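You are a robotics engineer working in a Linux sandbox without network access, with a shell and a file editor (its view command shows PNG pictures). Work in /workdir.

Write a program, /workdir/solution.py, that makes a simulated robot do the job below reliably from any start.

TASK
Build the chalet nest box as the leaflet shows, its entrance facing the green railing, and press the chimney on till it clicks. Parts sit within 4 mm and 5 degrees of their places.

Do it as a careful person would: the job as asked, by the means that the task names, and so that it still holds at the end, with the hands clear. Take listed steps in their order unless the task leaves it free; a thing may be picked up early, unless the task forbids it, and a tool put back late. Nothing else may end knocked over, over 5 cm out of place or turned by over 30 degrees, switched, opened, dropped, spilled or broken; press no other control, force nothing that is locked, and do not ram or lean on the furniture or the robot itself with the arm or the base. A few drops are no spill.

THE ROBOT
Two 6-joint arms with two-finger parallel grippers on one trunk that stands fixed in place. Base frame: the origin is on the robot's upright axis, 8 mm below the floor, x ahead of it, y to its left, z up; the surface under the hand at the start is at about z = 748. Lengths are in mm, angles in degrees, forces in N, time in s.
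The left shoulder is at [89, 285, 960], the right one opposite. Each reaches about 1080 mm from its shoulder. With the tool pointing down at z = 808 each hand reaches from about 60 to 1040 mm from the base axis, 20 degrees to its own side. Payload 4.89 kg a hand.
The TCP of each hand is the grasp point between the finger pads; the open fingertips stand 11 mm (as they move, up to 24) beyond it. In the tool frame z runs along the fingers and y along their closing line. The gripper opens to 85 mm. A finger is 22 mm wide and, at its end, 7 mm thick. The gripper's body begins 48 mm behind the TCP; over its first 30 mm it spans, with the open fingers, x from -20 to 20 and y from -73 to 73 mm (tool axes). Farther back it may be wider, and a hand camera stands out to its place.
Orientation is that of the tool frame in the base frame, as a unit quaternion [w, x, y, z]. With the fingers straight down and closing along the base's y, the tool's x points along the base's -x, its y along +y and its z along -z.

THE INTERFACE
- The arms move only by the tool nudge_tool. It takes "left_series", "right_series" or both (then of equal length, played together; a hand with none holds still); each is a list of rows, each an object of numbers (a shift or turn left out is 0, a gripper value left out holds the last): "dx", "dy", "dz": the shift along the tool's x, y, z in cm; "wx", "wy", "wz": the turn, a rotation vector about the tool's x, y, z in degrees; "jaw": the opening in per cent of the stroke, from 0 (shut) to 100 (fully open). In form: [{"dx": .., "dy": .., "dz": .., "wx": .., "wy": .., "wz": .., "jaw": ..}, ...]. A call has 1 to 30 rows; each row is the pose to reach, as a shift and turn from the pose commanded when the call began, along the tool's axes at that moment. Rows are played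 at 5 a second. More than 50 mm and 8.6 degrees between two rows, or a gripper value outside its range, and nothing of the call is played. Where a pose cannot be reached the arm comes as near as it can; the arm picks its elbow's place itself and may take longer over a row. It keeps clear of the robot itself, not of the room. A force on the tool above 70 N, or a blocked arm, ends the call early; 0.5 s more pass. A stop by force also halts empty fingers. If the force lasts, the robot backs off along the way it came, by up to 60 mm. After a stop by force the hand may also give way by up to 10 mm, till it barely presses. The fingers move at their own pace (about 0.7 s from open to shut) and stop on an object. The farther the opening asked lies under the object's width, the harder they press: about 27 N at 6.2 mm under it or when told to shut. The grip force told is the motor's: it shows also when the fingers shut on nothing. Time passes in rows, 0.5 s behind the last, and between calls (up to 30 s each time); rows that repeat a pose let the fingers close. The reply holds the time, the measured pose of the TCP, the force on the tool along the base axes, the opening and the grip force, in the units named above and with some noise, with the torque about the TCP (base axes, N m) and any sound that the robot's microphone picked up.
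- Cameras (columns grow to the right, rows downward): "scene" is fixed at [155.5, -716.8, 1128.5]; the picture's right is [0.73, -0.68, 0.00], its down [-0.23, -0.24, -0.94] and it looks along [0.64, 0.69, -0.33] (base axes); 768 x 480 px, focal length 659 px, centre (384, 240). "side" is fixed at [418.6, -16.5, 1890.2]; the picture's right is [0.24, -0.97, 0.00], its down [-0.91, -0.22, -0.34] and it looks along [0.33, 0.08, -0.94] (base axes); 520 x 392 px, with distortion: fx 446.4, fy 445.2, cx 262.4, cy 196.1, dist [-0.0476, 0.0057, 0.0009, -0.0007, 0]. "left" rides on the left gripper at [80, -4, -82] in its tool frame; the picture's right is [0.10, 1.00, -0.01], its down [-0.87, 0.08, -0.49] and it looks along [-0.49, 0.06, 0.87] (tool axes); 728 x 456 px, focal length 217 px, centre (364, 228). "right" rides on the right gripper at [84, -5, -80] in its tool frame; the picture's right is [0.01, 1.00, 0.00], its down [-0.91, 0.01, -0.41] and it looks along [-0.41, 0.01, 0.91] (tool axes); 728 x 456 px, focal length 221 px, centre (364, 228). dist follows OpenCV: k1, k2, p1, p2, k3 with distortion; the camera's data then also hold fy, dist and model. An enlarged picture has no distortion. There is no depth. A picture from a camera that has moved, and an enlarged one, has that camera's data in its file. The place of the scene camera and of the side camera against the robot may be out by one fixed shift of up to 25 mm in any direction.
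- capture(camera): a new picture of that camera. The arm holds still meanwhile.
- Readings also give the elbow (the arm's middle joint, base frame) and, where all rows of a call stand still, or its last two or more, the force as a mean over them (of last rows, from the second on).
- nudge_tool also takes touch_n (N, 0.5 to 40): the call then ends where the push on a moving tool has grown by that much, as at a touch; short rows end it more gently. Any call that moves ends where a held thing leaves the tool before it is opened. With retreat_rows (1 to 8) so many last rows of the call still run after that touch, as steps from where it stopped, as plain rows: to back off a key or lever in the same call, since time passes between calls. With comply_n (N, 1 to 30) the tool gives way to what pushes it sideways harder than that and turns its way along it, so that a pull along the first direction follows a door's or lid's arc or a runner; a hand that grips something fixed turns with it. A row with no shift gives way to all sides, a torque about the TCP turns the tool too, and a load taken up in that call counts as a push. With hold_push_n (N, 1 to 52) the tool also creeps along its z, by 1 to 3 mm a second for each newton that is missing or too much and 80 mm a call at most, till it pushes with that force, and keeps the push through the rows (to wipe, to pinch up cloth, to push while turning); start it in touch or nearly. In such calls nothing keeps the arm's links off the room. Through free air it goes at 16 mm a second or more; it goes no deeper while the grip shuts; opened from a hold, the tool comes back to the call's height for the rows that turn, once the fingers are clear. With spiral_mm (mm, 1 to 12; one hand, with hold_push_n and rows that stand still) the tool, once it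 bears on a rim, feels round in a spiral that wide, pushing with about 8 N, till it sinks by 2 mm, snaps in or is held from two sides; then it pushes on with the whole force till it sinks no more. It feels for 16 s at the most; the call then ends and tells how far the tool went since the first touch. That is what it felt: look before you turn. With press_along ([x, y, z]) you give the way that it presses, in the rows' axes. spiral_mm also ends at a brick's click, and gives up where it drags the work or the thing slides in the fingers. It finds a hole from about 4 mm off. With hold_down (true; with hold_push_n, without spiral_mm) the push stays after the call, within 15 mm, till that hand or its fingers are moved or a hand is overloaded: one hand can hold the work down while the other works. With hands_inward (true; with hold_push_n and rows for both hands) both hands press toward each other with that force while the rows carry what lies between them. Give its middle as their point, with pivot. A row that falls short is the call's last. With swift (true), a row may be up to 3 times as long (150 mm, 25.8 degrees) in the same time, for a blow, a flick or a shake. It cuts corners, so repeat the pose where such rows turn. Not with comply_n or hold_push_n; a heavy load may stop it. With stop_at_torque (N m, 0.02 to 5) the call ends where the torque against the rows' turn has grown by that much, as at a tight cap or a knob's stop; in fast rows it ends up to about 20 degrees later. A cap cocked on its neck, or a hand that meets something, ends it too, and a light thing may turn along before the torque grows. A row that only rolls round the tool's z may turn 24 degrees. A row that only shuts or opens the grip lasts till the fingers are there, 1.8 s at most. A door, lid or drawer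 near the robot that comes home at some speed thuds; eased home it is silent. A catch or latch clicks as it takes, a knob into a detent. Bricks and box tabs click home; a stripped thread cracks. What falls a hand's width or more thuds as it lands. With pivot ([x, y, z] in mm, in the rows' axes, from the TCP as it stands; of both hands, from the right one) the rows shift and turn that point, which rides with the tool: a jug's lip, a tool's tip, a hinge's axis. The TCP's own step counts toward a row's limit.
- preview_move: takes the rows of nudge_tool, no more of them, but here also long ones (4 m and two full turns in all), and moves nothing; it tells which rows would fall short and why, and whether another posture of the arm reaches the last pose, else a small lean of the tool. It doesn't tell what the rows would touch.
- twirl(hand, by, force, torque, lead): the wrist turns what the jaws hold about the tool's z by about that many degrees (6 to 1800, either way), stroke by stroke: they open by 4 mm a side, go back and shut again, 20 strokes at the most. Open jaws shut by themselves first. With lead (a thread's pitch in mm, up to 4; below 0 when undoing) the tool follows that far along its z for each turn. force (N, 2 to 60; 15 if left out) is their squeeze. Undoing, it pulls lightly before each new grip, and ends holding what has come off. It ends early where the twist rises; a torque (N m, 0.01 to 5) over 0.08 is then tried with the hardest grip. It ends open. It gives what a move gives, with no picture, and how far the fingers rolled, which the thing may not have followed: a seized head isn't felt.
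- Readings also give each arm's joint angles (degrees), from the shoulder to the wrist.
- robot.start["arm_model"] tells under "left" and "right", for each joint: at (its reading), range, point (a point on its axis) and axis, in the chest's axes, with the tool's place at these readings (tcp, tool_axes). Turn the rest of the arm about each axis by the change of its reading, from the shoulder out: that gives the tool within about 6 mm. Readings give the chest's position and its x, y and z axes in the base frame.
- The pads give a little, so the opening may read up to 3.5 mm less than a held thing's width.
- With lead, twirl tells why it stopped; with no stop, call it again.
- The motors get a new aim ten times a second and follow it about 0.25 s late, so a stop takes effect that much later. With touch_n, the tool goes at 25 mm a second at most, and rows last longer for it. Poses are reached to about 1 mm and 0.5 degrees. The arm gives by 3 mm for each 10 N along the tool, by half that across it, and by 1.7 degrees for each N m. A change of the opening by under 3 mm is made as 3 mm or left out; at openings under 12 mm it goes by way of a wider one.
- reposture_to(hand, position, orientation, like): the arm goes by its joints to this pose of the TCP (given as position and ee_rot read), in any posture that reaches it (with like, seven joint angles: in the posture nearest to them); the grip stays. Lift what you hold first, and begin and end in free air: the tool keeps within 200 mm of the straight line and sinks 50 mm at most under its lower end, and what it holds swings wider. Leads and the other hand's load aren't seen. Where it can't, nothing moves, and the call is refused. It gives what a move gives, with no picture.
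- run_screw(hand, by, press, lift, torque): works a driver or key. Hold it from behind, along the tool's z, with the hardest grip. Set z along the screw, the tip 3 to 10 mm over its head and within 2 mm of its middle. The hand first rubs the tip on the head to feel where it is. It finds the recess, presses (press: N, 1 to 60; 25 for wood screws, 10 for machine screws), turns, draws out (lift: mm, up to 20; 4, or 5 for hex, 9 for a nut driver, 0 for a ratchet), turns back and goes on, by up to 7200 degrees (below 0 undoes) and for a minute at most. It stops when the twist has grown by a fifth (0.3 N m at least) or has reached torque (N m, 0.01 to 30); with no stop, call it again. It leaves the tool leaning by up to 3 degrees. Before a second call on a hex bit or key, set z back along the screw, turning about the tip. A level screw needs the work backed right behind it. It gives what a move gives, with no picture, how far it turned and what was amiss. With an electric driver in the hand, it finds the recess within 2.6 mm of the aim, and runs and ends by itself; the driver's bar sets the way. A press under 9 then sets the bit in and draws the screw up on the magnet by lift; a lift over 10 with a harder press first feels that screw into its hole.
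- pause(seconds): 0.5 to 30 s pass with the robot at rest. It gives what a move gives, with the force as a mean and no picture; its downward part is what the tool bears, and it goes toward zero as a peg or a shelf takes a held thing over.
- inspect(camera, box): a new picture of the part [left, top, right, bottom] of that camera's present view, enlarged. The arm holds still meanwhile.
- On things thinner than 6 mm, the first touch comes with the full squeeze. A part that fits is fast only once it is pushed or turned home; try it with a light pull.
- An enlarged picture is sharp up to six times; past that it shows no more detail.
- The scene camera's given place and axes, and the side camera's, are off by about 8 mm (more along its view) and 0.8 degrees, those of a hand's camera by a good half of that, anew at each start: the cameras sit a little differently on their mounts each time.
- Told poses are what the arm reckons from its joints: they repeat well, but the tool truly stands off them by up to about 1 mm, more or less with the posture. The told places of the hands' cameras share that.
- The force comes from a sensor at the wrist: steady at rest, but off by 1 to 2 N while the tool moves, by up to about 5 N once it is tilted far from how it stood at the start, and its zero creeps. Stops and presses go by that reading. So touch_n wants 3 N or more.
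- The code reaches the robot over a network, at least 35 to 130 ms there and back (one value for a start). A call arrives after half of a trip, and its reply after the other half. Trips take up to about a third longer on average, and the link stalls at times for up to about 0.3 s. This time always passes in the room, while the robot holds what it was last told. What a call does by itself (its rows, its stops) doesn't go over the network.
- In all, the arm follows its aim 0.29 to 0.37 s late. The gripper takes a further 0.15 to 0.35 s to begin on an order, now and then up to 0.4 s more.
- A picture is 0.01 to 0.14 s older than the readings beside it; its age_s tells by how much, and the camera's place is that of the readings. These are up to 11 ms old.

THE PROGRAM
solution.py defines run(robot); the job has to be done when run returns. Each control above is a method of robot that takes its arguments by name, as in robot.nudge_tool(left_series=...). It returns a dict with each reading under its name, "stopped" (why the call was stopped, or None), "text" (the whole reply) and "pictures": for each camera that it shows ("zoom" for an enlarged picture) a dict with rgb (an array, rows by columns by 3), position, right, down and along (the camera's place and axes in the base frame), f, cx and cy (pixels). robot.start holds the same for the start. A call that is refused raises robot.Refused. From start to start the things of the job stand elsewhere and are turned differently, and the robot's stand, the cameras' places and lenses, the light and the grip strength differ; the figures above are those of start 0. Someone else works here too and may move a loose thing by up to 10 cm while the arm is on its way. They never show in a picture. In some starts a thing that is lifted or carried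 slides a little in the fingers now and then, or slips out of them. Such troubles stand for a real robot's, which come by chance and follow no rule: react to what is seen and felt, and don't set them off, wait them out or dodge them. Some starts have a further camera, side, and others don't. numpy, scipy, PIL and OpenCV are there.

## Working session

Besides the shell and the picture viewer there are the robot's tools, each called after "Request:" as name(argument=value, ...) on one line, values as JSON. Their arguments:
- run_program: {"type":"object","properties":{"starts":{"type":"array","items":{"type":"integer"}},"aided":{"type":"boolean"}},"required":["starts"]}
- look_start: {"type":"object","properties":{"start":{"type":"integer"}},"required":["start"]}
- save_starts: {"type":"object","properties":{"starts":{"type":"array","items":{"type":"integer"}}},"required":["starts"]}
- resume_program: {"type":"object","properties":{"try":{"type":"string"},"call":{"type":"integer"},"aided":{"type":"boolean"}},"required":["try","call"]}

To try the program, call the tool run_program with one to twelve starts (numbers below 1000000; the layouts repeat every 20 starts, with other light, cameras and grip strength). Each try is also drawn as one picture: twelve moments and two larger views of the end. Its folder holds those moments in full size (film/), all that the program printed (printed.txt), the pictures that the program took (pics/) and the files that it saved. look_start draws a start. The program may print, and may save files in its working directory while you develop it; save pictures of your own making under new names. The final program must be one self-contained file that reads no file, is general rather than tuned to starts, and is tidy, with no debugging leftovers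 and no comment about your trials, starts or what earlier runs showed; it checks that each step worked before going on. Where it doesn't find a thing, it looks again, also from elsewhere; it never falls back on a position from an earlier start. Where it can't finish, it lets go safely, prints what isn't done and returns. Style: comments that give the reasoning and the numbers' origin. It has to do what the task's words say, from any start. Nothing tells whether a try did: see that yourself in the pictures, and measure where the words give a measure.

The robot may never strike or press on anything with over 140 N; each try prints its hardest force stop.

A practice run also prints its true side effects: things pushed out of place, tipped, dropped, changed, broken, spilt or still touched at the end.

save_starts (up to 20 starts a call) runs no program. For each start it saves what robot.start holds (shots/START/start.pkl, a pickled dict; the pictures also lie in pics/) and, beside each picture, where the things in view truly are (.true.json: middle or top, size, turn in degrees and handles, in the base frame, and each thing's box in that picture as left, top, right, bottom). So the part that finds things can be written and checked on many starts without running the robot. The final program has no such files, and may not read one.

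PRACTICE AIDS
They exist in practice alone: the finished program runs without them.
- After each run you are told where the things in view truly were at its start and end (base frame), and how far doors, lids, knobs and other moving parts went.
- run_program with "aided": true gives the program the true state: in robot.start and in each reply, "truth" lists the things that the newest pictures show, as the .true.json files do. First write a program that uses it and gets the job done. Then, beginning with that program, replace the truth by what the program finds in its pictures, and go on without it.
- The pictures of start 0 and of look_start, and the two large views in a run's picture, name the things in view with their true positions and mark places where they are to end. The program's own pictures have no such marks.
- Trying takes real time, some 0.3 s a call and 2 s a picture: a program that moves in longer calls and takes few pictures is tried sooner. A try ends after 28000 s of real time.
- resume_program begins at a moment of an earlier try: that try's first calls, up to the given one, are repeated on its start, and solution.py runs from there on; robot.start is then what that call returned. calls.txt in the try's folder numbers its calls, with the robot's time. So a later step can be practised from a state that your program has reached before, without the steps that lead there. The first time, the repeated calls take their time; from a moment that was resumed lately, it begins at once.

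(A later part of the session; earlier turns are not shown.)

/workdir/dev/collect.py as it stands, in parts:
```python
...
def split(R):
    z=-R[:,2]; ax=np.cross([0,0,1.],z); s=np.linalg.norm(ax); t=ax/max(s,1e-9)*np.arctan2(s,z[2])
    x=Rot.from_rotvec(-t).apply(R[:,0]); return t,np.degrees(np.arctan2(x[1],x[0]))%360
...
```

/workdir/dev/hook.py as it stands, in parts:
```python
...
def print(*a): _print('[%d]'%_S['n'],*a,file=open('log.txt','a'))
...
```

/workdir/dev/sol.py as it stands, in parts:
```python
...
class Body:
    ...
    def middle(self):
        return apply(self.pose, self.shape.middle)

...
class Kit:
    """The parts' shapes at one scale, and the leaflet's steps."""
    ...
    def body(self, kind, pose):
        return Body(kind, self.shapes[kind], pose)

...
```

```bash
cd /workdir && md5sum solution.py dev/sol.py dev/sol_050.py && wc -l solution.py && python -c "import ast;ast.parse(open('solution.py').read());print('ok')" && grep -n -i -E "truth|open\(|pickle|imwrite|\.save\(|start [0-9]|run [0-9]{3}|debug" solution.py | head
```

```text
67d1b51473f6a5082cedb3f0cd752da2  solution.py
67d1b51473f6a5082cedb3f0cd752da2  dev/sol.py
67d1b51473f6a5082cedb3f0cd752da2  dev/sol_050.py
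2386 solution.py
ok
```

```bash
cd /workdir && sed -n 1,80p solution.py && cat dev/chk.py && ls exp | tail -20
```

```text
"""Build the chalet nest box as its leaflet shows, and press its chimney on till it clicks.

The hand cameras first look over the table from many sides.  These pictures calibrate the
cameras and tell the table's height, the kit's size and the place of every part.  Each part is
then taken, measured in the fingers against the box, lowered into its joint by feel, and looked
at in its place.  Whatever goes wrong - a part moved, slid or dropped - raises Trouble; the
robot then looks round that spot and goes on from what it sees.
"""

import contextlib
import functools
import itertools
import re
from collections import namedtuple

import cv2
import numpy as np
from numpy.linalg import inv as inverse
from scipy.optimize import linear_sum_assignment
from scipy.sparse.csgraph import dijkstra
from scipy.spatial.distance import cdist
from scipy.spatial.transform import Rotation

# ======================================================================================
# Poses: 4 x 4 matrices, lengths in mm, angles in degrees
# ======================================================================================

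UP = np.array([0.0, 0.0, 1.0])
HANDS = ("left", "right")
SIDE = {"left": 1, "right": -1}


def shift(x=0.0, y=0.0, z=0.0):
    pose = np.eye(4)
    pose[:3, 3] = x, y, z
    return pose


def turn(x=0.0, y=0.0, z=0.0):
    """The turn by a rotation vector."""
    pose = np.eye(4)
    pose[:3, :3] = cv2.Rodrigues(np.radians(np.array([x, y, z], float)))[0]
    return pose


def motion(six):
    return shift(*six[:3]) @ turn(*six[3:6])


def as_six(pose):
    return np.r_[pose[:3, 3], Rotation.from_matrix(pose[:3, :3]).as_rotvec(degrees=True)]


def pose_of(position, rotation):
    pose = shift(*position)
    pose[:3, :3] = rotation.as_matrix()
    return pose


def apply(pose, points):
    return np.asarray(points, float) @ pose[:3, :3].T + pose[:3, 3]


def turned_about(point, rotation_vector, pose):
    """The pose, turned about a point; both the point and the turn are in the base frame."""
    return shift(*point) @ turn(*rotation_vector) @ shift(*-np.asarray(point)) @ pose


def unit(vectors):
    return vectors / np.maximum(np.linalg.norm(vectors, axis=-1, keepdims=True), 1e-9)


def dot(a, b):
    return np.einsum("...i,...i->...", a, b)


def swing(a, b):
    """The rotation vector that takes direction a to direction b by the shortest way."""
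    axis = np.cross(a, b)
    return unit(axis) * np.degrees(np.arctan2(np.linalg.norm(axis), np.dot(a, b)))
from rp import *
K=['long log']*2+['short log']*2+['long log']*2+['short log']*2+['long log']*2+['entrance gable','plain gable','ridge beam','roof board','roof board']
for l in open(sys.argv[1]):
    v=np.array(l.split(),float); n,sc=v[:2]; T=v[2:].reshape(-1,4); kit=Kit(sc)
    F=min((shift(*T[0,:3])@turn(z=T[0,3]+a)@shift(*-kit.shapes['floor'].middle) for a in (90,-90)),key=lambda F:np.linalg.norm(F[:2,3]-T[13,:2]))
    used=set(); worst=(0,''); wa=0
    for k,t in zip(K,T[1:]):
        d,i=min((np.linalg.norm(kit.body(kk,F@p).middle-t[:3]),i) for i,(kk,p) in enumerate(kit.steps) if kk==k); used.add(i)
        worst=max(worst,(round(d,1),k)); wa=max(wa,abs((t[3]-T[0,3]+45)%90-45))
    print(int(n),'places',len(used),'worst mm',*worst,'worst deg',wa)
d1.py
drag.py
edge.py
f1.py
flat.py
g1.py
g2.py
g3.pkl
g3.py
lean.py
one.py
sh1.py
sh2.py
sh3.py
t50.txt
tight.py
top.txt
wedge.py
wig.py
win.py
```

Request:
run_program(starts=[1010,1011,1012,1013,1014,1015,1016,1017,1018,1019], aided=false)

```text
start 1010: the program ran to its end; ended at 578 s after 412 calls; force stops 0; side effects: none; picture: runs/052_start1010/film.png
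truly, at the start (base frame, mm): nest box floor middle [747.0, 70.0, 766.0], turned -1.0 degrees; long log middle [775.0, 404.0, 760.0], turned -16.0 degrees; long log middle [869.0, -255.0, 760.0], turned -97.0 degrees; short log middle [693.0, -82.0, 760.0], turned -5.0 degrees; short log middle [580.0, -132.0, 760.0], turned 179.0 degrees; long log middle [783.0, 296.0, 760.0], turned 8.0 degrees; long log middle [776.0, 259.0, 760.0], turned 4.0 degrees; short log middle [623.0, -297.0, 760.0], turned 145.0 degrees; short log middle [758.0, 367.0, 760.0], turned 162.0 degrees; long log middle [750.0, 510.0, 760.0], turned -1.0 degrees; long log middle [750.0, 467.0, 760.0], turned 0.0 degrees; entrance gable middle [807.0, -203.0, 770.0], turned -79.0 degrees; plain gable middle [661.0, -208.0, 770.0], turned 8.0 degrees; ridge beam middle [995.0, 331.0, 763.0], turned 110.0 degrees; roof board middle [722.0, 624.0, 752.0], turned 68.0 degrees; roof board middle [780.0, -452.0, 752.0], turned -145.0 degrees
truly, at the end (base frame, mm): nest box floor middle [747.0, 70.0, 766.0], turned -1.0 degrees; long log middle [800.0, 84.0, 785.0], turned -91.0 degrees; long log middle [694.0, 85.0, 824.0], turned -91.0 degrees; short log middle [748.0, 150.0, 843.0], turned -1.0 degrees; short log middle [746.0, 19.0, 843.0], turned 179.0 degrees; long log middle [800.0, 84.0, 862.0], turned -91.0 degrees; long log middle [695.0, 85.0, 862.0], turned -91.0 degrees; short log middle [747.0, 19.0, 805.0], turned 179.0 degrees; short log middle [748.0, 150.0, 805.0], turned 179.0 degrees; long log middle [800.0, 84.0, 824.0], turned -91.0 degrees; long log middle [694.0, 85.0, 785.0], turned -91.0 degrees; entrance gable middle [747.0, 19.0, 891.0], turned -1.0 degrees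; plain gable middle [749.0, 150.0, 891.0], turned -1.0 degrees; ridge beam middle [748.0, 84.0, 928.0], turned 89.0 degrees; roof board middle [685.0, 85.0, 894.0], turned 179.0 degrees; roof board middle [811.0, 83.0, 894.0], turned -1.0 degrees
The nest box is built, and its chimney has clicked.

start 1011: the program ran to its end; ended at 613 s after 425 calls; force stops 0; side effects: none; picture: runs/052_start1011/film.png
truly, at the start (base frame, mm): nest box floor middle [734.0, 41.0, 771.0], turned 7.0 degrees; long log middle [544.0, 11.0, 765.0], turned 56.0 degrees; long log middle [660.0, 230.0, 765.0], turned 5.0 degrees; short log middle [642.0, 433.0, 765.0], turned 178.0 degrees; short log middle [787.0, 282.0, 765.0], turned 88.0 degrees; long log middle [633.0, 269.0, 765.0], turned 7.0 degrees; long log middle [792.0, -200.0, 765.0], turned -72.0 degrees; short log middle [889.0, -195.0, 765.0], turned -79.0 degrees; short log middle [617.0, -257.0, 765.0], turned -9.0 degrees; long log middle [653.0, 377.0, 765.0], turned -4.0 degrees; long log middle [1033.0, -180.0, 765.0], turned 16.0 degrees; entrance gable middle [839.0, -163.0, 775.0], turned -72.0 degrees; plain gable middle [620.0, 172.0, 775.0], turned 19.0 degrees; ridge beam middle [575.0, 315.0, 767.0], turned 6.0 degrees; roof board middle [616.0, 537.0, 755.0], turned -98.0 degrees; roof board middle [666.0, -399.0, 755.0], turned 105.0 degrees
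truly, at the end (base frame, mm): nest box floor middle [734.0, 41.0, 771.0], turned 7.0 degrees; long log middle [790.0, 64.0, 834.0], turned -83.0 degrees; long log middle [676.0, 50.0, 834.0], turned -83.0 degrees; short log middle [724.0, 127.0, 813.0], turned -173.0 degrees; short log middle [742.0, -14.0, 854.0], turned -173.0 degrees; long log middle [676.0, 50.0, 792.0], turned -83.0 degrees; long log middle [675.0, 50.0, 875.0], turned 97.0 degrees; short log middle [724.0, 128.0, 855.0], turned 7.0 degrees; short log middle [742.0, -14.0, 813.0], turned 7.0 degrees; long log middle [790.0, 64.0, 792.0], turned -83.0 degrees; long log middle [789.0, 65.0, 875.0], turned 97.0 degrees; entrance gable middle [741.0, -13.0, 907.0], turned 7.0 degrees; plain gable middle [723.0, 128.0, 907.0], turned 7.0 degrees; ridge beam middle [732.0, 57.0, 947.0], turned -83.0 degrees; roof board middle [800.0, 65.0, 910.0], turned 7.0 degrees; roof board middle [664.0, 48.0, 910.0], turned -173.0 degrees
The nest box is built, and its chimney has clicked.

start 1012: the program ran to its end; ended at 595 s after 424 calls; force stops 0; side effects: none; picture: runs/052_start1012/film.png
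truly, at the start (base frame, mm): nest box floor middle [617.0, 7.0, 760.0], turned -59.0 degrees; long log middle [633.0, 199.0, 754.0], turned 4.0 degrees; long log middle [856.0, -141.0, 754.0], turned 92.0 degrees; short log middle [610.0, 281.0, 754.0], turned 1.0 degrees; short log middle [952.0, -265.0, 754.0], turned 106.0 degrees; long log middle [721.0, -175.0, 754.0], turned -139.0 degrees; long log middle [568.0, 344.0, 754.0], turned 3.0 degrees; short log middle [842.0, 30.0, 754.0], turned -57.0 degrees; short log middle [826.0, 438.0, 754.0], turned 123.0 degrees; long log middle [898.0, -184.0, 754.0], turned 87.0 degrees; long log middle [820.0, 230.0, 754.0], turned -96.0 degrees; entrance gable middle [660.0, 244.0, 764.0], turned -173.0 degrees; plain gable middle [615.0, 395.0, 764.0], turned -172.0 degrees; ridge beam middle [729.0, -249.0, 756.0], turned -168.0 degrees; roof board middle [559.0, 533.0, 745.0], turned -25.0 degrees; roof board middle [805.0, -418.0, 745.0], turned -124.0 degrees
truly, at the end (base frame, mm): nest box floor middle [617.0, 7.0, 760.0], turned -59.0 degrees; long log middle [602.0, 61.0, 859.0], turned 31.0 degrees; long log middle [658.0, -32.0, 819.0], turned 31.0 degrees; short log middle [688.0, 49.0, 839.0], turned -59.0 degrees; short log middle [572.0, -21.0, 839.0], turned 121.0 degrees; long log middle [658.0, -33.0, 780.0], turned -149.0 degrees; long log middle [602.0, 61.0, 819.0], turned 31.0 degrees; short log middle [687.0, 49.0, 799.0], turned -59.0 degrees; short log middle [572.0, -21.0, 799.0], turned 121.0 degrees; long log middle [658.0, -33.0, 859.0], turned 31.0 degrees; long log middle [601.0, 61.0, 780.0], turned -149.0 degrees; entrance gable middle [572.0, -21.0, 889.0], turned 121.0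 degrees; plain gable middle [688.0, 48.0, 889.0], turned 121.0 degrees; ridge beam middle [631.0, 14.0, 927.0], turned -149.0 degrees; roof board middle [597.0, 70.0, 892.0], turned 121.0 degrees; roof board middle [663.0, -42.0, 892.0], turned -59.0 degrees
The nest box is built, and its chimney has clicked.

start 1013: the program ran to its end; ended at 575 s after 428 calls; force stops 0; side effects: none; picture: runs/052_start1013/film.png
truly, at the start (base frame, mm): nest box floor middle [615.0, 64.0, 760.0], turned -88.0 degrees; long log middle [584.0, 209.0, 754.0], turned 177.0 degrees; long log middle [528.0, 388.0, 754.0], turned -176.0 degrees; short log middle [485.0, 283.0, 754.0], turned -2.0 degrees; short log middle [610.0, -122.0, 754.0], turned 10.0 degrees; long log middle [554.0, 313.0, 754.0], turned -5.0 degrees; long log middle [565.0, -308.0, 754.0], turned 99.0 degrees; short log middle [623.0, -167.0, 754.0], turned -2.0 degrees; short log middle [616.0, -67.0, 754.0], turned 5.0 degrees; long log middle [795.0, -94.0, 754.0], turned -84.0 degrees; long log middle [548.0, 483.0, 754.0], turned -4.0 degrees; entrance gable middle [728.0, -138.0, 764.0], turned -84.0 degrees; plain gable middle [577.0, 437.0, 764.0], turned -6.0 degrees; ridge beam middle [704.0, 370.0, 756.0], turned -109.0 degrees; roof board middle [659.0, 614.0, 745.0], turned 120.0 degrees; roof board middle [698.0, -393.0, 745.0], turned -12.0 degrees
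truly, at the end (base frame, mm): nest box floor middle [615.0, 64.0, 760.0], turned -88.0 degrees; long log middle [628.0, 119.0, 780.0], turned -178.0 degrees; long log middle [628.0, 119.0, 819.0], turned -178.0 degrees; short log middle [697.0, 66.0, 839.0], turned -88.0 degrees; short log middle [562.0, 63.0, 839.0], turned 92.0 degrees; long log middle [632.0, 10.0, 859.0], turned 2.0 degrees; long log middle [632.0, 10.0, 780.0], turned -178.0 degrees; short log middle [562.0, 63.0, 799.0], turned 92.0 degrees; short log middle [697.0, 67.0, 799.0], turned 92.0 degrees; long log middle [631.0, 10.0, 819.0], turned -178.0 degrees; long log middle [628.0, 119.0, 859.0], turned 2.0 degrees; entrance gable middle [563.0, 62.0, 889.0], turned -88.0 degrees; plain gable middle [698.0, 66.0, 889.0], turned -88.0 degrees; ridge beam middle [631.0, 65.0, 927.0], turned -178.0 degrees; roof board middle [628.0, 129.0, 892.0], turned 92.0 degrees; roof board middle [632.0, -1.0, 892.0], turned -88.0 degrees
the chimney slipped out of the fingers; going on from there
The nest box is built, and its chimney has clicked.

start 1014: the program ran to its end; ended at 626 s after 471 calls; force stops 0; side effects: none; picture: runs/052_start1014/film.png
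truly, at the start (base frame, mm): nest box floor middle [765.0, -1.0, 772.0], turned -172.0 degrees; long log middle [577.0, 178.0, 766.0], turned -167.0 degrees; long log middle [605.0, 67.0, 766.0], turned -75.0 degrees; short log middle [930.0, -337.0, 766.0], turned 30.0 degrees; short log middle [709.0, -216.0, 766.0], turned 19.0 degrees; long log middle [689.0, -174.0, 766.0], turned -169.0 degrees; long log middle [666.0, 279.0, 766.0], turned 0.0 degrees; short log middle [674.0, -515.0, 766.0], turned -28.0 degrees; short log middle [612.0, 231.0, 766.0], turned 7.0 degrees; long log middle [887.0, -222.0, 766.0], turned 94.0 degrees; long log middle [436.0, 362.0, 766.0], turned 17.0 degrees; entrance gable middle [817.0, -209.0, 776.0], turned -100.0 degrees; plain gable middle [650.0, 321.0, 776.0], turned -173.0 degrees; ridge beam middle [904.0, 353.0, 769.0], turned -168.0 degrees; roof board middle [796.0, 486.0, 758.0], turned 111.0 degrees; roof board middle [660.0, -381.0, 758.0], turned -89.0 degrees
truly, at the end (base frame, mm): nest box floor middle [765.0, -1.0, 772.0], turned -172.0 degrees; long log middle [714.0, -23.0, 870.0], turned 99.0 degrees; long log middle [820.0, -7.0, 831.0], turned -82.0 degrees; short log middle [776.0, -81.0, 811.0], turned 8.0 degrees; short log middle [777.0, -81.0, 850.0], turned 8.0 degrees; long log middle [820.0, -7.0, 792.0], turned -82.0 degrees; long log middle [820.0, -7.0, 870.0], turned 99.0 degrees; short log middle [757.0, 51.0, 811.0], turned 8.0 degrees; short log middle [756.0, 51.0, 850.0], turned 8.0 degrees; long log middle [713.0, -23.0, 831.0], turned 98.0 degrees; long log middle [714.0, -23.0, 792.0], turned -82.0 degrees; entrance gable middle [757.0, 51.0, 899.0], turned -171.0 degrees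; plain gable middle [777.0, -81.0, 899.0], turned -171.0 degrees; ridge beam middle [767.0, -15.0, 937.0], turned 99.0 degrees; roof board middle [704.0, -25.0, 902.0], turned -171.0 degrees; roof board middle [831.0, -5.0, 902.0], turned 9.0 degrees
The nest box is built, and its chimney has clicked.

start 1015: the program ran to its end; ended at 675 s after 459 calls; force stops 0; side effects: none; picture: runs/052_start1015/film.png
truly, at the start (base frame, mm): nest box floor middle [750.0, 88.0, 768.0], turned -101.0 degrees; long log middle [732.0, 233.0, 762.0], turned -2.0 degrees; long log middle [807.0, -141.0, 762.0], turned -111.0 degrees; short log middle [728.0, -74.0, 762.0], turned 13.0 degrees; short log middle [1032.0, 366.0, 762.0], turned 64.0 degrees; long log middle [801.0, 322.0, 762.0], turned -5.0 degrees; long log middle [815.0, 494.0, 762.0], turned -167.0 degrees; short log middle [578.0, -42.0, 762.0], turned -158.0 degrees; short log middle [721.0, -253.0, 762.0], turned -69.0 degrees; long log middle [726.0, 380.0, 762.0], turned 168.0 degrees; long log middle [858.0, -113.0, 762.0], turned 73.0 degrees; entrance gable middle [734.0, 294.0, 772.0], turned -12.0 degrees; plain gable middle [890.0, -143.0, 772.0], turned -101.0 degrees; ridge beam middle [938.0, 321.0, 764.0], turned -86.0 degrees; roof board middle [915.0, 598.0, 753.0], turned -111.0 degrees; roof board middle [556.0, -322.0, 753.0], turned 172.0 degrees
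truly, at the end (base frame, mm): nest box floor middle [750.0, 88.0, 768.0], turned -101.0 degrees; long log middle [754.0, 31.0, 867.0], turned -12.0 degrees; long log middle [754.0, 31.0, 828.0], turned 169.0 degrees; short log middle [832.0, 72.0, 807.0], turned -102.0 degrees; short log middle [698.0, 98.0, 847.0], turned -101.0 degrees; long log middle [776.0, 139.0, 828.0], turned -11.0 degrees; long log middle [776.0, 139.0, 788.0], turned 169.0 degrees; short log middle [831.0, 71.0, 847.0], turned -102.0 degrees; short log middle [698.0, 99.0, 807.0], turned 78.0 degrees; long log middle [754.0, 31.0, 788.0], turned 169.0 degrees; long log middle [776.0, 138.0, 867.0], turned -12.0 degrees; entrance gable middle [698.0, 98.0, 897.0], turned -102.0 degrees; plain gable middle [832.0, 71.0, 897.0], turned -101.0 degrees; ridge beam middle [765.0, 85.0, 936.0], turned -11.0 degrees; roof board middle [779.0, 148.0, 900.0], turned 79.0 degrees; roof board middle [752.0, 21.0, 900.0], turned -101.0 degrees
the short log slipped out of the fingers; going on from there
the long log slipped out of the fingers; going on from there
The nest box is built, and its chimney has clicked.

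start 1016: the program ran to its end; ended at 608 s after 425 calls; force stops 0; side effects: none; picture: runs/052_start1016/film.png
truly, at the start (base frame, mm): nest box floor middle [695.0, -21.0, 762.0], turned -103.0 degrees; long log middle [740.0, 93.0, 756.0], turned -9.0 degrees; long log middle [840.0, -75.0, 756.0], turned 89.0 degrees; short log middle [692.0, -166.0, 756.0], turned -22.0 degrees; short log middle [905.0, 207.0, 756.0], turned 99.0 degrees; long log middle [645.0, -328.0, 756.0], turned 6.0 degrees; long log middle [855.0, 207.0, 756.0], turned -89.0 degrees; short log middle [712.0, 161.0, 756.0], turned -12.0 degrees; short log middle [720.0, 197.0, 756.0], turned -10.0 degrees; long log middle [791.0, -264.0, 756.0], turned -97.0 degrees; long log middle [682.0, -406.0, 756.0], turned 157.0 degrees; entrance gable middle [824.0, -305.0, 766.0], turned 82.0 degrees; plain gable middle [739.0, 321.0, 766.0], turned -34.0 degrees; ridge beam middle [613.0, -237.0, 758.0], turned -24.0 degrees; roof board middle [872.0, 428.0, 747.0], turned -79.0 degrees; roof board middle [853.0, -494.0, 747.0], turned 135.0 degrees
truly, at the end (base frame, mm): nest box floor middle [695.0, -21.0, 762.0], turned -104.0 degrees; long log middle [721.0, 27.0, 820.0], turned -14.0 degrees; long log middle [696.0, -77.0, 820.0], turned -14.0 degrees; short log middle [772.0, -40.0, 800.0], turned 76.0 degrees; short log middle [645.0, -9.0, 800.0], turned 76.0 degrees; long log middle [721.0, 27.0, 781.0], turned -14.0 degrees; long log middle [697.0, -77.0, 858.0], turned -14.0 degrees; short log middle [773.0, -41.0, 839.0], turned -104.0 degrees; short log middle [645.0, -10.0, 839.0], turned -104.0 degrees; long log middle [722.0, 26.0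, 858.0], turned 166.0 degrees; long log middle [696.0, -77.0, 781.0], turned 166.0 degrees; entrance gable middle [645.0, -10.0, 887.0], turned 76.0 degrees; plain gable middle [773.0, -41.0, 887.0], turned -104.0 degrees; ridge beam middle [710.0, -25.0, 924.0], turned -14.0 degrees; roof board middle [723.0, 36.0, 890.0], turned 76.0 degrees; roof board middle [694.0, -87.0, 890.0], turned -104.0 degrees
the roof board was not to be had where it had been; going on from there
The nest box is built, and its chimney has clicked.

start 1017: the program ran to its end; ended at 586 s after 440 calls; force stops 0; side effects: none; picture: runs/052_start1017/film.png
truly, at the start (base frame, mm): nest box floor middle [762.0, 1.0, 756.0], turned -85.0 degrees; long log middle [628.0, 136.0, 750.0], turned -14.0 degrees; long log middle [746.0, -281.0, 750.0], turned 4.0 degrees; short log middle [666.0, 277.0, 750.0], turned 2.0 degrees; short log middle [667.0, 224.0, 750.0], turned -5.0 degrees; long log middle [594.0, 351.0, 750.0], turned -7.0 degrees; long log middle [854.0, -249.0, 750.0], turned -74.0 degrees; short log middle [741.0, -343.0, 750.0], turned -165.0 degrees; short log middle [595.0, 187.0, 750.0], turned -2.0 degrees; long log middle [879.0, -213.0, 750.0], turned -76.0 degrees; long log middle [722.0, -217.0, 750.0], turned 176.0 degrees; entrance gable middle [678.0, -126.0, 760.0], turned -6.0 degrees; plain gable middle [643.0, 398.0, 760.0], turned -169.0 degrees; ridge beam middle [788.0, 272.0, 753.0], turned 88.0 degrees; roof board middle [744.0, 550.0, 742.0], turned -70.0 degrees; roof board middle [707.0, -454.0, 742.0], turned 114.0 degrees
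truly, at the end (base frame, mm): nest box floor middle [762.0, 1.0, 756.0], turned -85.0 degrees; long log middle [772.0, 54.0, 775.0], turned 4.0 degrees; long log middle [780.0, -50.0, 775.0], turned 4.0 degrees; short log middle [840.0, 7.0, 794.0], turned -85.0 degrees; short log middle [840.0, 8.0, 832.0], turned -85.0 degrees; long log middle [771.0, 54.0, 813.0], turned 5.0 degrees; long log middle [771.0, 55.0, 851.0], turned 5.0 degrees; short log middle [711.0, -3.0, 794.0], turned -85.0 degrees; short log middle [711.0, -3.0, 832.0], turned -85.0 degrees; long log middle [780.0, -50.0, 851.0], turned 5.0 degrees; long log middle [780.0, -50.0, 813.0], turned -175.0 degrees; entrance gable middle [711.0, -2.0, 880.0], turned 95.0 degrees; plain gable middle [840.0, 8.0, 880.0], turned 95.0 degrees; ridge beam middle [776.0, 3.0, 917.0], turned 5.0 degrees; roof board middle [782.0, -59.0, 883.0], turned -85.0 degrees; roof board middle [771.0, 65.0, 883.0], turned 95.0 degrees
The nest box is built, and its chimney has clicked.

start 1018: the program ran to its end; ended at 805 s after 511 calls; force stops 0; side effects: none; picture: runs/052_start1018/film.png
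truly, at the start (base frame, mm): nest box floor middle [566.0, 119.0, 759.0], turned -167.0 degrees; long log middle [706.0, -114.0, 753.0], turned -107.0 degrees; long log middle [886.0, -168.0, 753.0], turned -144.0 degrees; short log middle [591.0, 276.0, 753.0], turned 11.0 degrees; short log middle [597.0, 442.0, 753.0], turned 171.0 degrees; long log middle [780.0, -77.0, 753.0], turned 87.0 degrees; long log middle [590.0, 357.0, 753.0], turned 2.0 degrees; short log middle [565.0, -157.0, 753.0], turned -15.0 degrees; short log middle [522.0, 389.0, 753.0], turned 9.0 degrees; long log middle [567.0, -64.0, 753.0], turned -175.0 degrees; long log middle [756.0, 410.0, 753.0], turned -107.0 degrees; entrance gable middle [734.0, 184.0, 763.0], turned -93.0 degrees; plain gable middle [509.0, -223.0, 763.0], turned -174.0 degrees; ridge beam middle [456.0, 489.0, 755.0], turned 6.0 degrees; roof board middle [700.0, 577.0, 744.0], turned -80.0 degrees; roof board middle [604.0, -348.0, 744.0], turned 23.0 degrees
truly, at the end (base frame, mm): nest box floor middle [566.0, 119.0, 759.0], turned -167.0 degrees; long log middle [516.0, 92.0, 859.0], turned -77.0 degrees; long log middle [623.0, 118.0, 819.0], turned -77.0 degrees; short log middle [585.0, 39.0, 838.0], turned 13.0 degrees; short log middle [585.0, 39.0, 799.0], turned -167.0 degrees; long log middle [623.0, 118.0, 859.0], turned 103.0 degrees; long log middle [623.0, 118.0, 779.0], turned -77.0 degrees; short log middle [554.0, 171.0, 838.0], turned 13.0 degrees; short log middle [554.0, 171.0, 799.0], turned 13.0 degrees; long log middle [516.0, 93.0, 819.0], turned 103.0 degrees; long log middle [516.0, 92.0, 779.0], turned 103.0 degrees; entrance gable middle [554.0, 172.0, 888.0], turned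 13.0 degrees; plain gable middle [586.0, 39.0, 888.0], turned -167.0 degrees; ridge beam middle [570.0, 105.0, 927.0], turned -77.0 degrees; roof board middle [633.0, 120.0, 891.0], turned 13.0 degrees; roof board middle [506.0, 91.0, 891.0], turned -167.0 degrees
the roof board was not to be had where it had been; going on from there
the chimney slipped out of the fingers; going on from there
the chimney had to be pushed free; going on from there
the chimney had to be pushed free; going on from there
the chimney had to be pushed free; going on from there
the chimney had to be pushed free; going on from there
the chimney slipped out of the fingers; going on from there
The nest box is built, and its chimney has clicked.

start 1019: the program ran to its end; ended at 656 s after 442 calls; force stops 0; side effects: none; picture: runs/052_start1019/film.png
truly, at the start (base frame, mm): nest box floor middle [620.0, -85.0, 769.0], turned -179.0 degrees; long log middle [855.0, 242.0, 762.0], turned 52.0 degrees; long log middle [646.0, -278.0, 762.0], turned 2.0 degrees; short log middle [689.0, 66.0, 762.0], turned 175.0 degrees; short log middle [790.0, -215.0, 762.0], turned -96.0 degrees; long log middle [855.0, -223.0, 762.0], turned -101.0 degrees; long log middle [660.0, -243.0, 762.0], turned -176.0 degrees; short log middle [613.0, 219.0, 762.0], turned 13.0 degrees; short log middle [623.0, 165.0, 762.0], turned -168.0 degrees; long log middle [620.0, -316.0, 762.0], turned -3.0 degrees; long log middle [684.0, 280.0, 762.0], turned -12.0 degrees; entrance gable middle [640.0, 109.0, 773.0], turned -4.0 degrees; plain gable middle [954.0, -504.0, 773.0], turned -20.0 degrees; ridge beam middle [850.0, -7.0, 765.0], turned -103.0 degrees; roof board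 middle [700.0, 423.0, 753.0], turned 7.0 degrees; roof board middle [576.0, -475.0, 753.0], turned 148.0 degrees
truly, at the end (base frame, mm): nest box floor middle [620.0, -85.0, 769.0], turned -179.0 degrees; long log middle [678.0, -99.0, 873.0], turned -89.0 degrees; long log middle [678.0, -99.0, 832.0], turned 91.0 degrees; short log middle [619.0, -30.0, 853.0], turned -179.0 degrees; short log middle [622.0, -172.0, 811.0], turned -179.0 degrees; long log middle [562.0, -102.0, 790.0], turned -89.0 degrees; long log middle [563.0, -102.0, 873.0], turned -89.0 degrees; short log middle [619.0, -30.0, 811.0], turned 1.0 degrees; short log middle [623.0, -172.0, 853.0], turned -179.0 degrees; long log middle [563.0, -102.0, 832.0], turned 91.0 degrees; long log middle [678.0, -100.0, 790.0], turned -89.0 degrees; entrance gable middle [619.0, -29.0, 905.0], turned 2.0 degrees; plain gable middle [623.0, -172.0, 905.0], turned 2.0 degrees; ridge beam middle [621.0, -101.0, 945.0], turned -89.0 degrees; roof board middle [552.0, -104.0, 908.0], turned -179.0 degrees; roof board middle [689.0, -99.0, 908.0], turned 1.0 degrees
the long log slipped out of the fingers; going on from there
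The nest box is built, and its chimney has clicked.
```

```bash
cd /workdir && cat dev/ends.py && cut -c1-140 exp/t50.txt && ls runs/052_start1018 runs/052_start1018/film && cat runs/052_start1018/printed.txt && sed -n 1,40p dev/rp.py
```

```text
from rp import *
ims=[]
for l in open(sys.argv[2]):
    v=np.array(l.split(),float); n=int(v[0]); d=f'runs/{sys.argv[1]}_start{n}'
    f=sorted(glob.glob(d+'/pics/*_zoom.png'),key=lambda f:int(os.path.basename(f).split('_')[0]))[-1]
    p=Picture(raw(f),Camera()); c,dep=p.project(v[2:].reshape(-1,4)[13,:3]-[0,0,60]); h=150*p.focal/dep
    im=cv2.warpAffine(cv2.imread(f),np.array([[150/h,0,150-c[0]*150/h],[0,150/h,150-c[1]*150/h]]),(300,300)); cv2.putText(im,str(n),(3,16),0,.6,(0,255,255)); ims.append(im)
cv2.imwrite('v/a.jpg',np.vstack([np.hstack(ims[i:i+5]) for i in (0,5)]),[1,92])
1000 .981 713 55 773 -113 748 99 793 -23 705 -1 871 156 788 23 852 -113 788 23 812 -113 748 99 832 -23 705 0 793 157 666 76 812 67 665 75 85
1001 .99 614 29 759 -87 631 -25 819 -177 631 -26 858 -178 561 26 799 92 696 32 799 92 626 83 858 2 631 -25 779 3 696 32 838 93 561 26 838 -8
1002 1.039 735 60 766 -94 755 118 828 -4 755 118 870 -4 680 65 807 -94 680 66 849 86 755 117 786 -4 747 4 828 176 821 55 807 -94 821 56 849 
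1003 .944 745 118 772 -74 773 72 866 -164 743 172 866 -164 819 140 847 -74 696 104 809 106 773 72 791 16 772 73 828 16 819 140 809 106 696 1
1004 1.028 594 20 763 170 647 -5 865 -100 535 15 865 80 603 73 845 -10 578 -64 845 -10 647 -5 824 -100 535 15 824 -100 578 -64 804 -10 604 7
1005 1.081 768 69 764 -103 798 123 872 -13 797 124 786 167 713 82 851 -103 713 83 807 -103 798 124 829 167 771 8 829 167 856 49 807 -103 856
1006 1.077 502 -48 775 -89 519 -107 840 -179 517 12 840 1 592 -47 861 -89 591 -47 818 -89 518 11 796 -179 518 12 883 -179 445 -49 818 91 445
1007 .968 674 128 765 -98 681 74 784 -8 696 179 823 172 754 117 803 -98 623 135 803 -98 681 74 823 172 696 179 784 -8 623 135 842 82 753 117
1008 .97 817 159 774 -156 773 124 793 -66 871 167 871 -66 849 85 812 24 796 206 851 23 871 166 832 -66 871 167 793 114 848 84 851 24 796 206
1009 .938 804 100 769 -65 796 153 825 -155 839 59 825 25 759 79 844 -65 875 133 806 -65 839 59 863 25 796 153 788 25 875 132 844 115 759 79 
runs/052_start1018:
calls.txt
film
film.png
pics
printed.txt
solution.py

runs/052_start1018/film:
00_0s.png
01_24s.png
02_87s.png
03_110s.png
04_140s.png
05_198s.png
06_246s.png
07_340s.png
08_420s.png
09_521s.png
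10_749s.png
11_805s.png
the roof board was not to be had where it had been; going on from there
the chimney slipped out of the fingers; going on from there
the chimney had to be pushed free; going on from there
the chimney had to be pushed free; going on from there
the chimney had to be pushed free; going on from there
the chimney had to be pushed free; going on from there
the chimney slipped out of the fingers; going on from there
The nest box is built, and its chimney has clicked.
from data import *
import pickle,types
np.set_printoptions(suppress=True,precision=1,linewidth=200)
def states(d):
    f=open(d+'/states.pkl','rb'); S={}
    while True:
        try: s=pickle.load(f); S[s['n']]=s
        except EOFError: return S
def restore(B,s):
    for c,m,g in zip([a.camera for a in B.arms]+[B.scene_camera],s['mount'],s['grey']): c.mount=m; c.grey=g
    for a,aim,r in zip(B.arms,s['aim'],s['reading']): a.aim=aim; a.reading=r
    if s['table'] is not None: B.table=s['table']; k=s.get('leafsize',205)/209; B.furniture=furniture_at(B.table,Body('l',Shape([block((0,303*k),(-209*k,209*k),(-3,0),pose=shift(z=5)@turn(y=-60))],visible=False),s['leaflet']@shift(0 if 'v2' in s else -3)))
    if s['scale']:
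        B.kit=Kit(s['scale']); B.floor=B.kit.body('floor',s['floor']); B.loose=[B.kit.body(*b) for b in s['loose']]; B.built=[B.kit.body(*min(B.kit.steps,key=lambda st:np.abs(st[1]-b[1]).sum())) for b in s['built']]
        for a,h in zip(B.arms,s['held']): a.held=h and B.kit.body(*h)
    return B
class Run:
    def __init__(s,d):
        s.d=d if '/' in d else 'runs/'+d.replace('_','_start'); s.S=states(s.d); s.n=int(s.d.split('start')[1].split('_')[0]); s.start=pickle.load(open(f'shots/{s.n%20}/start.pkl','rb'))
    def bench(s,n): return restore(Builder(types.SimpleNamespace(start=s.start)),s.S[n])
    def pic(s,n,B):
        st=s.S[n]; A=[Arm(B.robot,h) for h in HANDS]
        for a,r in zip(A,st['reading']): a.reading=r
        scr=[a.gripper() for a in A]+([a.as_body(smallest=25,share=.65) for a in A] if st['cam']==2 else [])
        return Picture(raw(sorted(glob.glob(f'{s.d}/pics/*_zoom.png'),key=lambda f:int(os.path.basename(f).split('_')[0]))[sorted(s.S).index(n)-len(s.S)]),([a.camera for a in B.arms]+[B.scene_camera])[st['cam']],scr)
    def show(s,n,B=None,plain=False):
        B=B or s.bench(n); p=s.pic(n,B)
        if plain: p.screens=[]
        im=draw(p,[] if plain or not B.kit else B.standing()+B.box()+[a.held.at(a.pose@a.held.pose) for a in B.arms if a.held]); cv2.putText(im,f'{s.n}:{n} '+s.S[n]['by'],(3,14),0,.5,(0,255,255)); return im
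def sheet(ims,n=2,k=1,f='v/a.jpg'):
    ims=[cv2.resize(i,(int(728*k),int(456*k)),interpolation=cv2.INTER_AREA if k<1 else cv2.INTER_CUBIC) for i in ims]; ims+=[ims[0]*0]*(-len(ims)%n)
    cv2.imwrite(f,np.vstack([np.hstack(ims[i:i+n]) for i in range(0,len(ims),n)]),[1,92])
if __name__=='__main__':
    ims=[]
    for a in sys.argv[1:]:
        if '_' in a: R=Run(a); continue
        n=int(a.rstrip('p')); ims.append(R.show(min(R.S,key=lambda k:abs(k-n)),plain=a[-1]=='p'))
    sheet(ims,*((2,1) if len(ims)<5 else (3,.75)))
def replay(R,n):
    """bench at picture call n whose look/watch give the recorded pictures in turn"""
```

```bash
cd /workdir && cat > exp/t52raw.txt <<'E'
1010 747 70 766 -1 800 84 785 -91 694 85 824 -91 748 150 843 -1 746 19 843 179 800 84 862 -91 695 85 862 -91 747 19 805 179 748 150 805 179 800 84 824 -91 694 85 785 -91 747 19 891 -1 749 150 891 -1 748 84 928 89 685 85 894 179 811 83 894 -1
1011 734 41 771 7 790 64 834 -83 676 50 834 -83 724 127 813 -173 742 -14 854 -173 676 50 792 -83 675 50 875 97 724 128 855 7 742 -14 813 7 790 64 792 -83 789 65 875 97 741 -13 907 7 723 128 907 7 732 57 947 -83 800 65 910 7 664 48 910 -173
1012 617 7 760 -59 602 61 859 31 658 -32 819 31 688 49 839 -59 572 -21 839 121 658 -33 780 -149 602 61 819 31 687 49 799 -59 572 -21 799 121 658 -33 859 31 601 61 780 -149 572 -21 889 121 688 48 889 121 631 14 927 -149 597 70 892 121 663 -42 892 -59
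1013 615 64 760 -88 628 119 780 -178 628 119 819 -178 697 66 839 -88 562 63 839 92 632 10 859 2 632 10 780 -178 562 63 799 92 697 67 799 92 631 10 819 -178 628 119 859 2 563 62 889 -88 698 66 889 -88 631 65 927 -178 628 129 892 92 632 -1 892 -88
1014 765 -1 772 -172 714 -23 870 99 820 -7 831 -82 776 -81 811 8 777 -81 850 8 820 -7 792 -82 820 -7 870 99 757 51 811 8 756 51 850 8 713 -23 831 98 714 -23 792 -82 757 51 899 -171 777 -81 899 -171 767 -15 937 99 704 -25 902 -171 831 -5 902 9
1015 750 88 768 -101 754 31 867 -12 754 31 828 169 832 72 807 -102 698 98 847 -101 776 139 828 -11 776 139 788 169 831 71 847 -102 698 99 807 78 754 31 788 169 776 138 867 -12 698 98 897 -102 832 71 897 -101 765 85 936 -11 779 148 900 79 752 21 900 -101
1016 695 -21 762 -104 721 27 820 -14 696 -77 820 -14 772 -40 800 76 645 -9 800 76 721 27 781 -14 697 -77 858 -14 773 -41 839 -104 645 -10 839 -104 722 26 858 166 696 -77 781 166 645 -10 887 76 773 -41 887 -104 710 -25 924 -14 723 36 890 76 694 -87 890 -104
1017 762 1 756 -85 772 54 775 4 780 -50 775 4 840 7 794 -85 840 8 832 -85 771 54 813 5 771 55 851 5 711 -3 794 -85 711 -3 832 -85 780 -50 851 5 780 -50 813 -175 711 -2 880 95 840 8 880 95 776 3 917 5 782 -59 883 -85 771 65 883 95
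1018 566 119 759 -167 516 92 859 -77 623 118 819 -77 585 39 838 13 585 39 799 -167 623 118 859 103 623 118 779 -77 554 171 838 13 554 171 799 13 516 93 819 103 516 92 779 103 554 172 888 13 586 39 888 -167 570 105 927 -77 633 120 891 13 506 91 891 -167
1019 620 -85 769 -179 678 -99 873 -89 678 -99 832 91 619 -30 853 -179 622 -172 811 -179 562 -102 790 -89 563 -102 873 -89 619 -30 811 1 623 -172 853 -179 563 -102 832 91 678 -100 790 -89 619 -29 905 2 623 -172 905 2 621 -101 945 -89 552 -104 908 -179 689 -99 908 1
E
cat > dev/scl.py <<'E'
from rp import *
# the kit's size from the heights and the spacing of opposite logs alone (independent of sideways drift)
k=Kit(1.0); hs=sorted(k.body(kk,p).middle[2]-k.shapes['floor'].middle[2] for kk,p in k.steps if kk!='chimney')
for l in open(sys.argv[1]):
    v=np.array(l.split(),float); T=v[1:].reshape(-1,4); h=np.sort(T[1:,2]); 
    s=np.polyfit(np.r_[0,hs],np.r_[T[0,2],h],1)[0]
    print(int(v[0]),round(s,3),*l.split()[1:])
E
python dev/scl.py exp/t52raw.txt > exp/t52.txt && cut -c1-12 exp/t52.txt | tr '\n' ' ' && echo && python dev/chk.py exp/t52.txt && python dev/ends.py 052 exp/t52.txt
```

```text
1010 0.963 7 1011 1.046 7 1012 0.996 6 1013 0.996 6 1014 0.979 7 1015 0.997 7 1016 0.965 6 1017 0.958 7 1018 0.996 5 1019 1.046 6 
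1010 places 15 worst mm 1.8 roof board worst deg 0
1011 places 15 worst mm 1.7 short log worst deg 0
1012 places 15 worst mm 1.7 roof board worst deg 0
1013 places 15 worst mm 1.4 roof board worst deg 0
1014 places 15 worst mm 2.3 roof board worst deg 1.0
1015 places 15 worst mm 2.0 roof board worst deg 1.0
1016 places 15 worst mm 2.1 roof board worst deg 0
1017 places 15 worst mm 1.7 short log worst deg 1.0
1018 places 15 worst mm 1.9 long log worst deg 0
1019 places 15 worst mm 2.3 roof board worst deg 1.0
```

View /workdir/v/a.jpg

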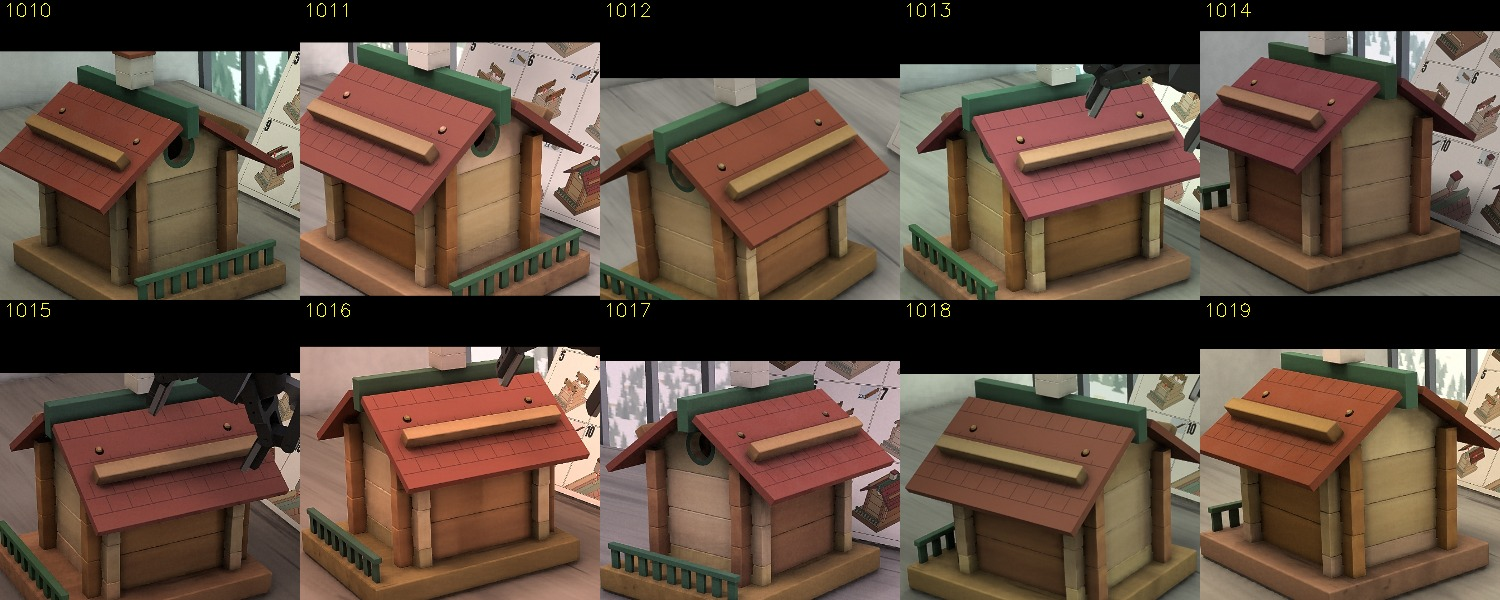

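View /workdir/runs/052_start1018/film.png

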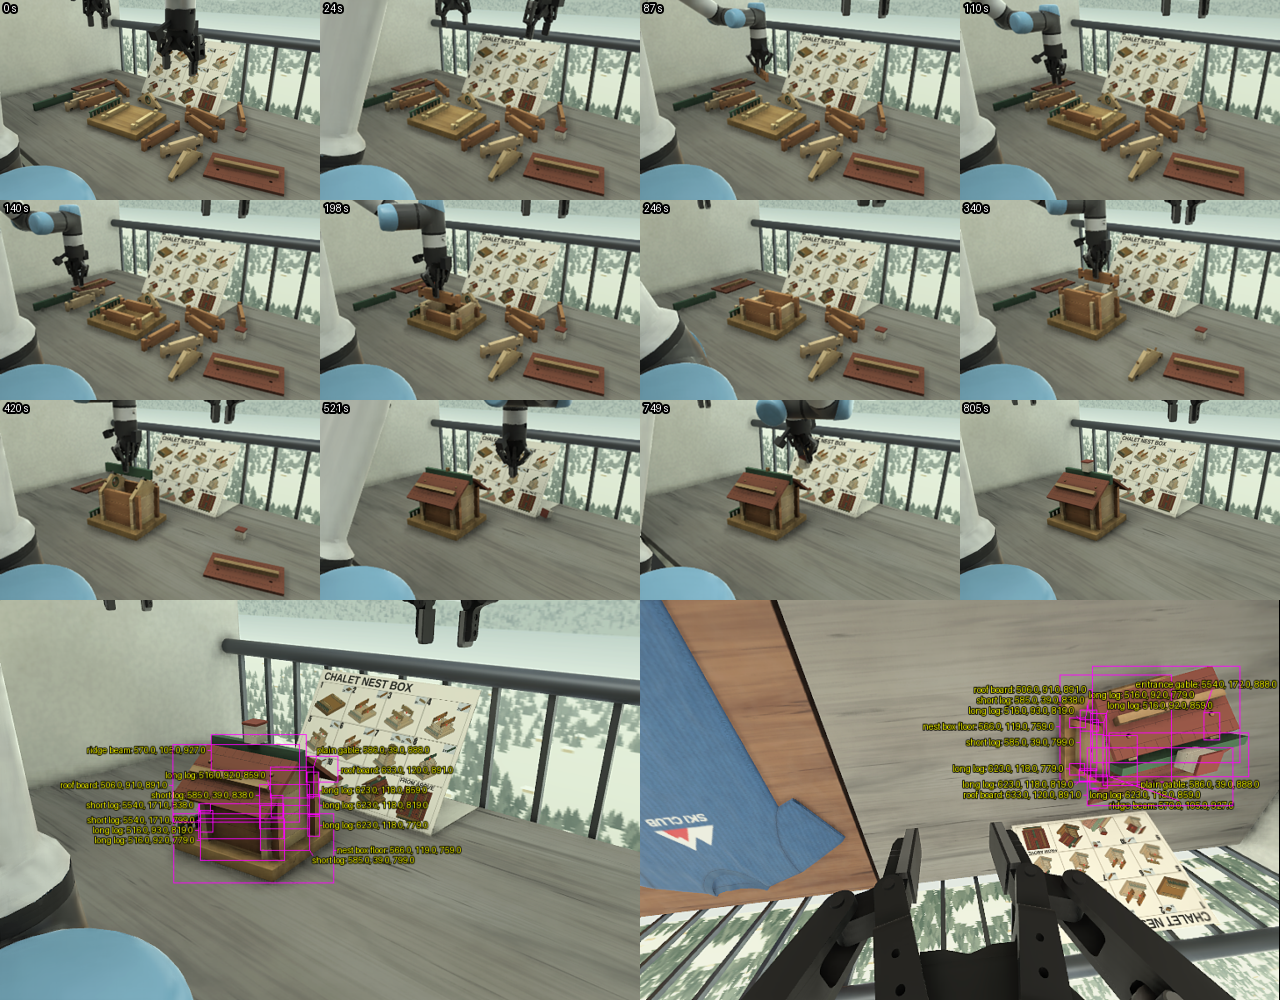

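```bash
cd /workdir && md5sum solution.py runs/052_start101[0-9]/solution.py runs/050_start100[0-9]/solution.py | cut -c1-32 | sort | uniq -c; for n in 1010 1011 1012 1013 1014 1015 1016 1017 1018 1019; do echo -n "$n: "; grep -c -i click runs/052_start$n/calls.txt; done | tr '\n' ' '; echo; tail -n 12 runs/052_start1018/calls.txt | cut -c1-200; grep -n -i "click" solution.py
```

```text
     21 67d1b51473f6a5082cedb3f0cd752da2
1010: 0 1011: 0 1012: 0 1013: 0 1014: 0 1015: 0 1016: 0 1017: 0 1018: 0 1019: 0 
500 781.1 s nudge_tool
501 781.2 s inspect
502 786.9 s nudge_tool
503 787.0 s inspect
504 789.8 s nudge_tool
505 789.9 s inspect
506 795.7 s nudge_tool
507 798.8 s nudge_tool
508 798.9 s inspect
509 799.8 s inspect
510 800.5 s inspect
511 804.5 s nudge_tool
1:"""Build the chalet nest box as its leaflet shows, and press its chimney on till it clicks.
1249:        self.clicks = 0
1363:            self.clicks += len(re.findall(r"heard.*(snap|click)", self.reading["text"]))
2273:                if body.kind == "roof board" or (body.pose[2, 3] > top - 1 and not self.clicked()):
2279:    def clicked(self):
2280:        return any(arm.clicks for arm in self.arms)
2283:        """Press on the cap with shut fingers, harder each time, until the catch has clicked."""
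2297:            if self.clicked():
2300:        if not self.clicked():
2301:            raise Trouble("the chimney has not clicked", top)
2309:                arm.clicks = 0
2381:        print("The nest box is built, and its chimney has clicked.")
```

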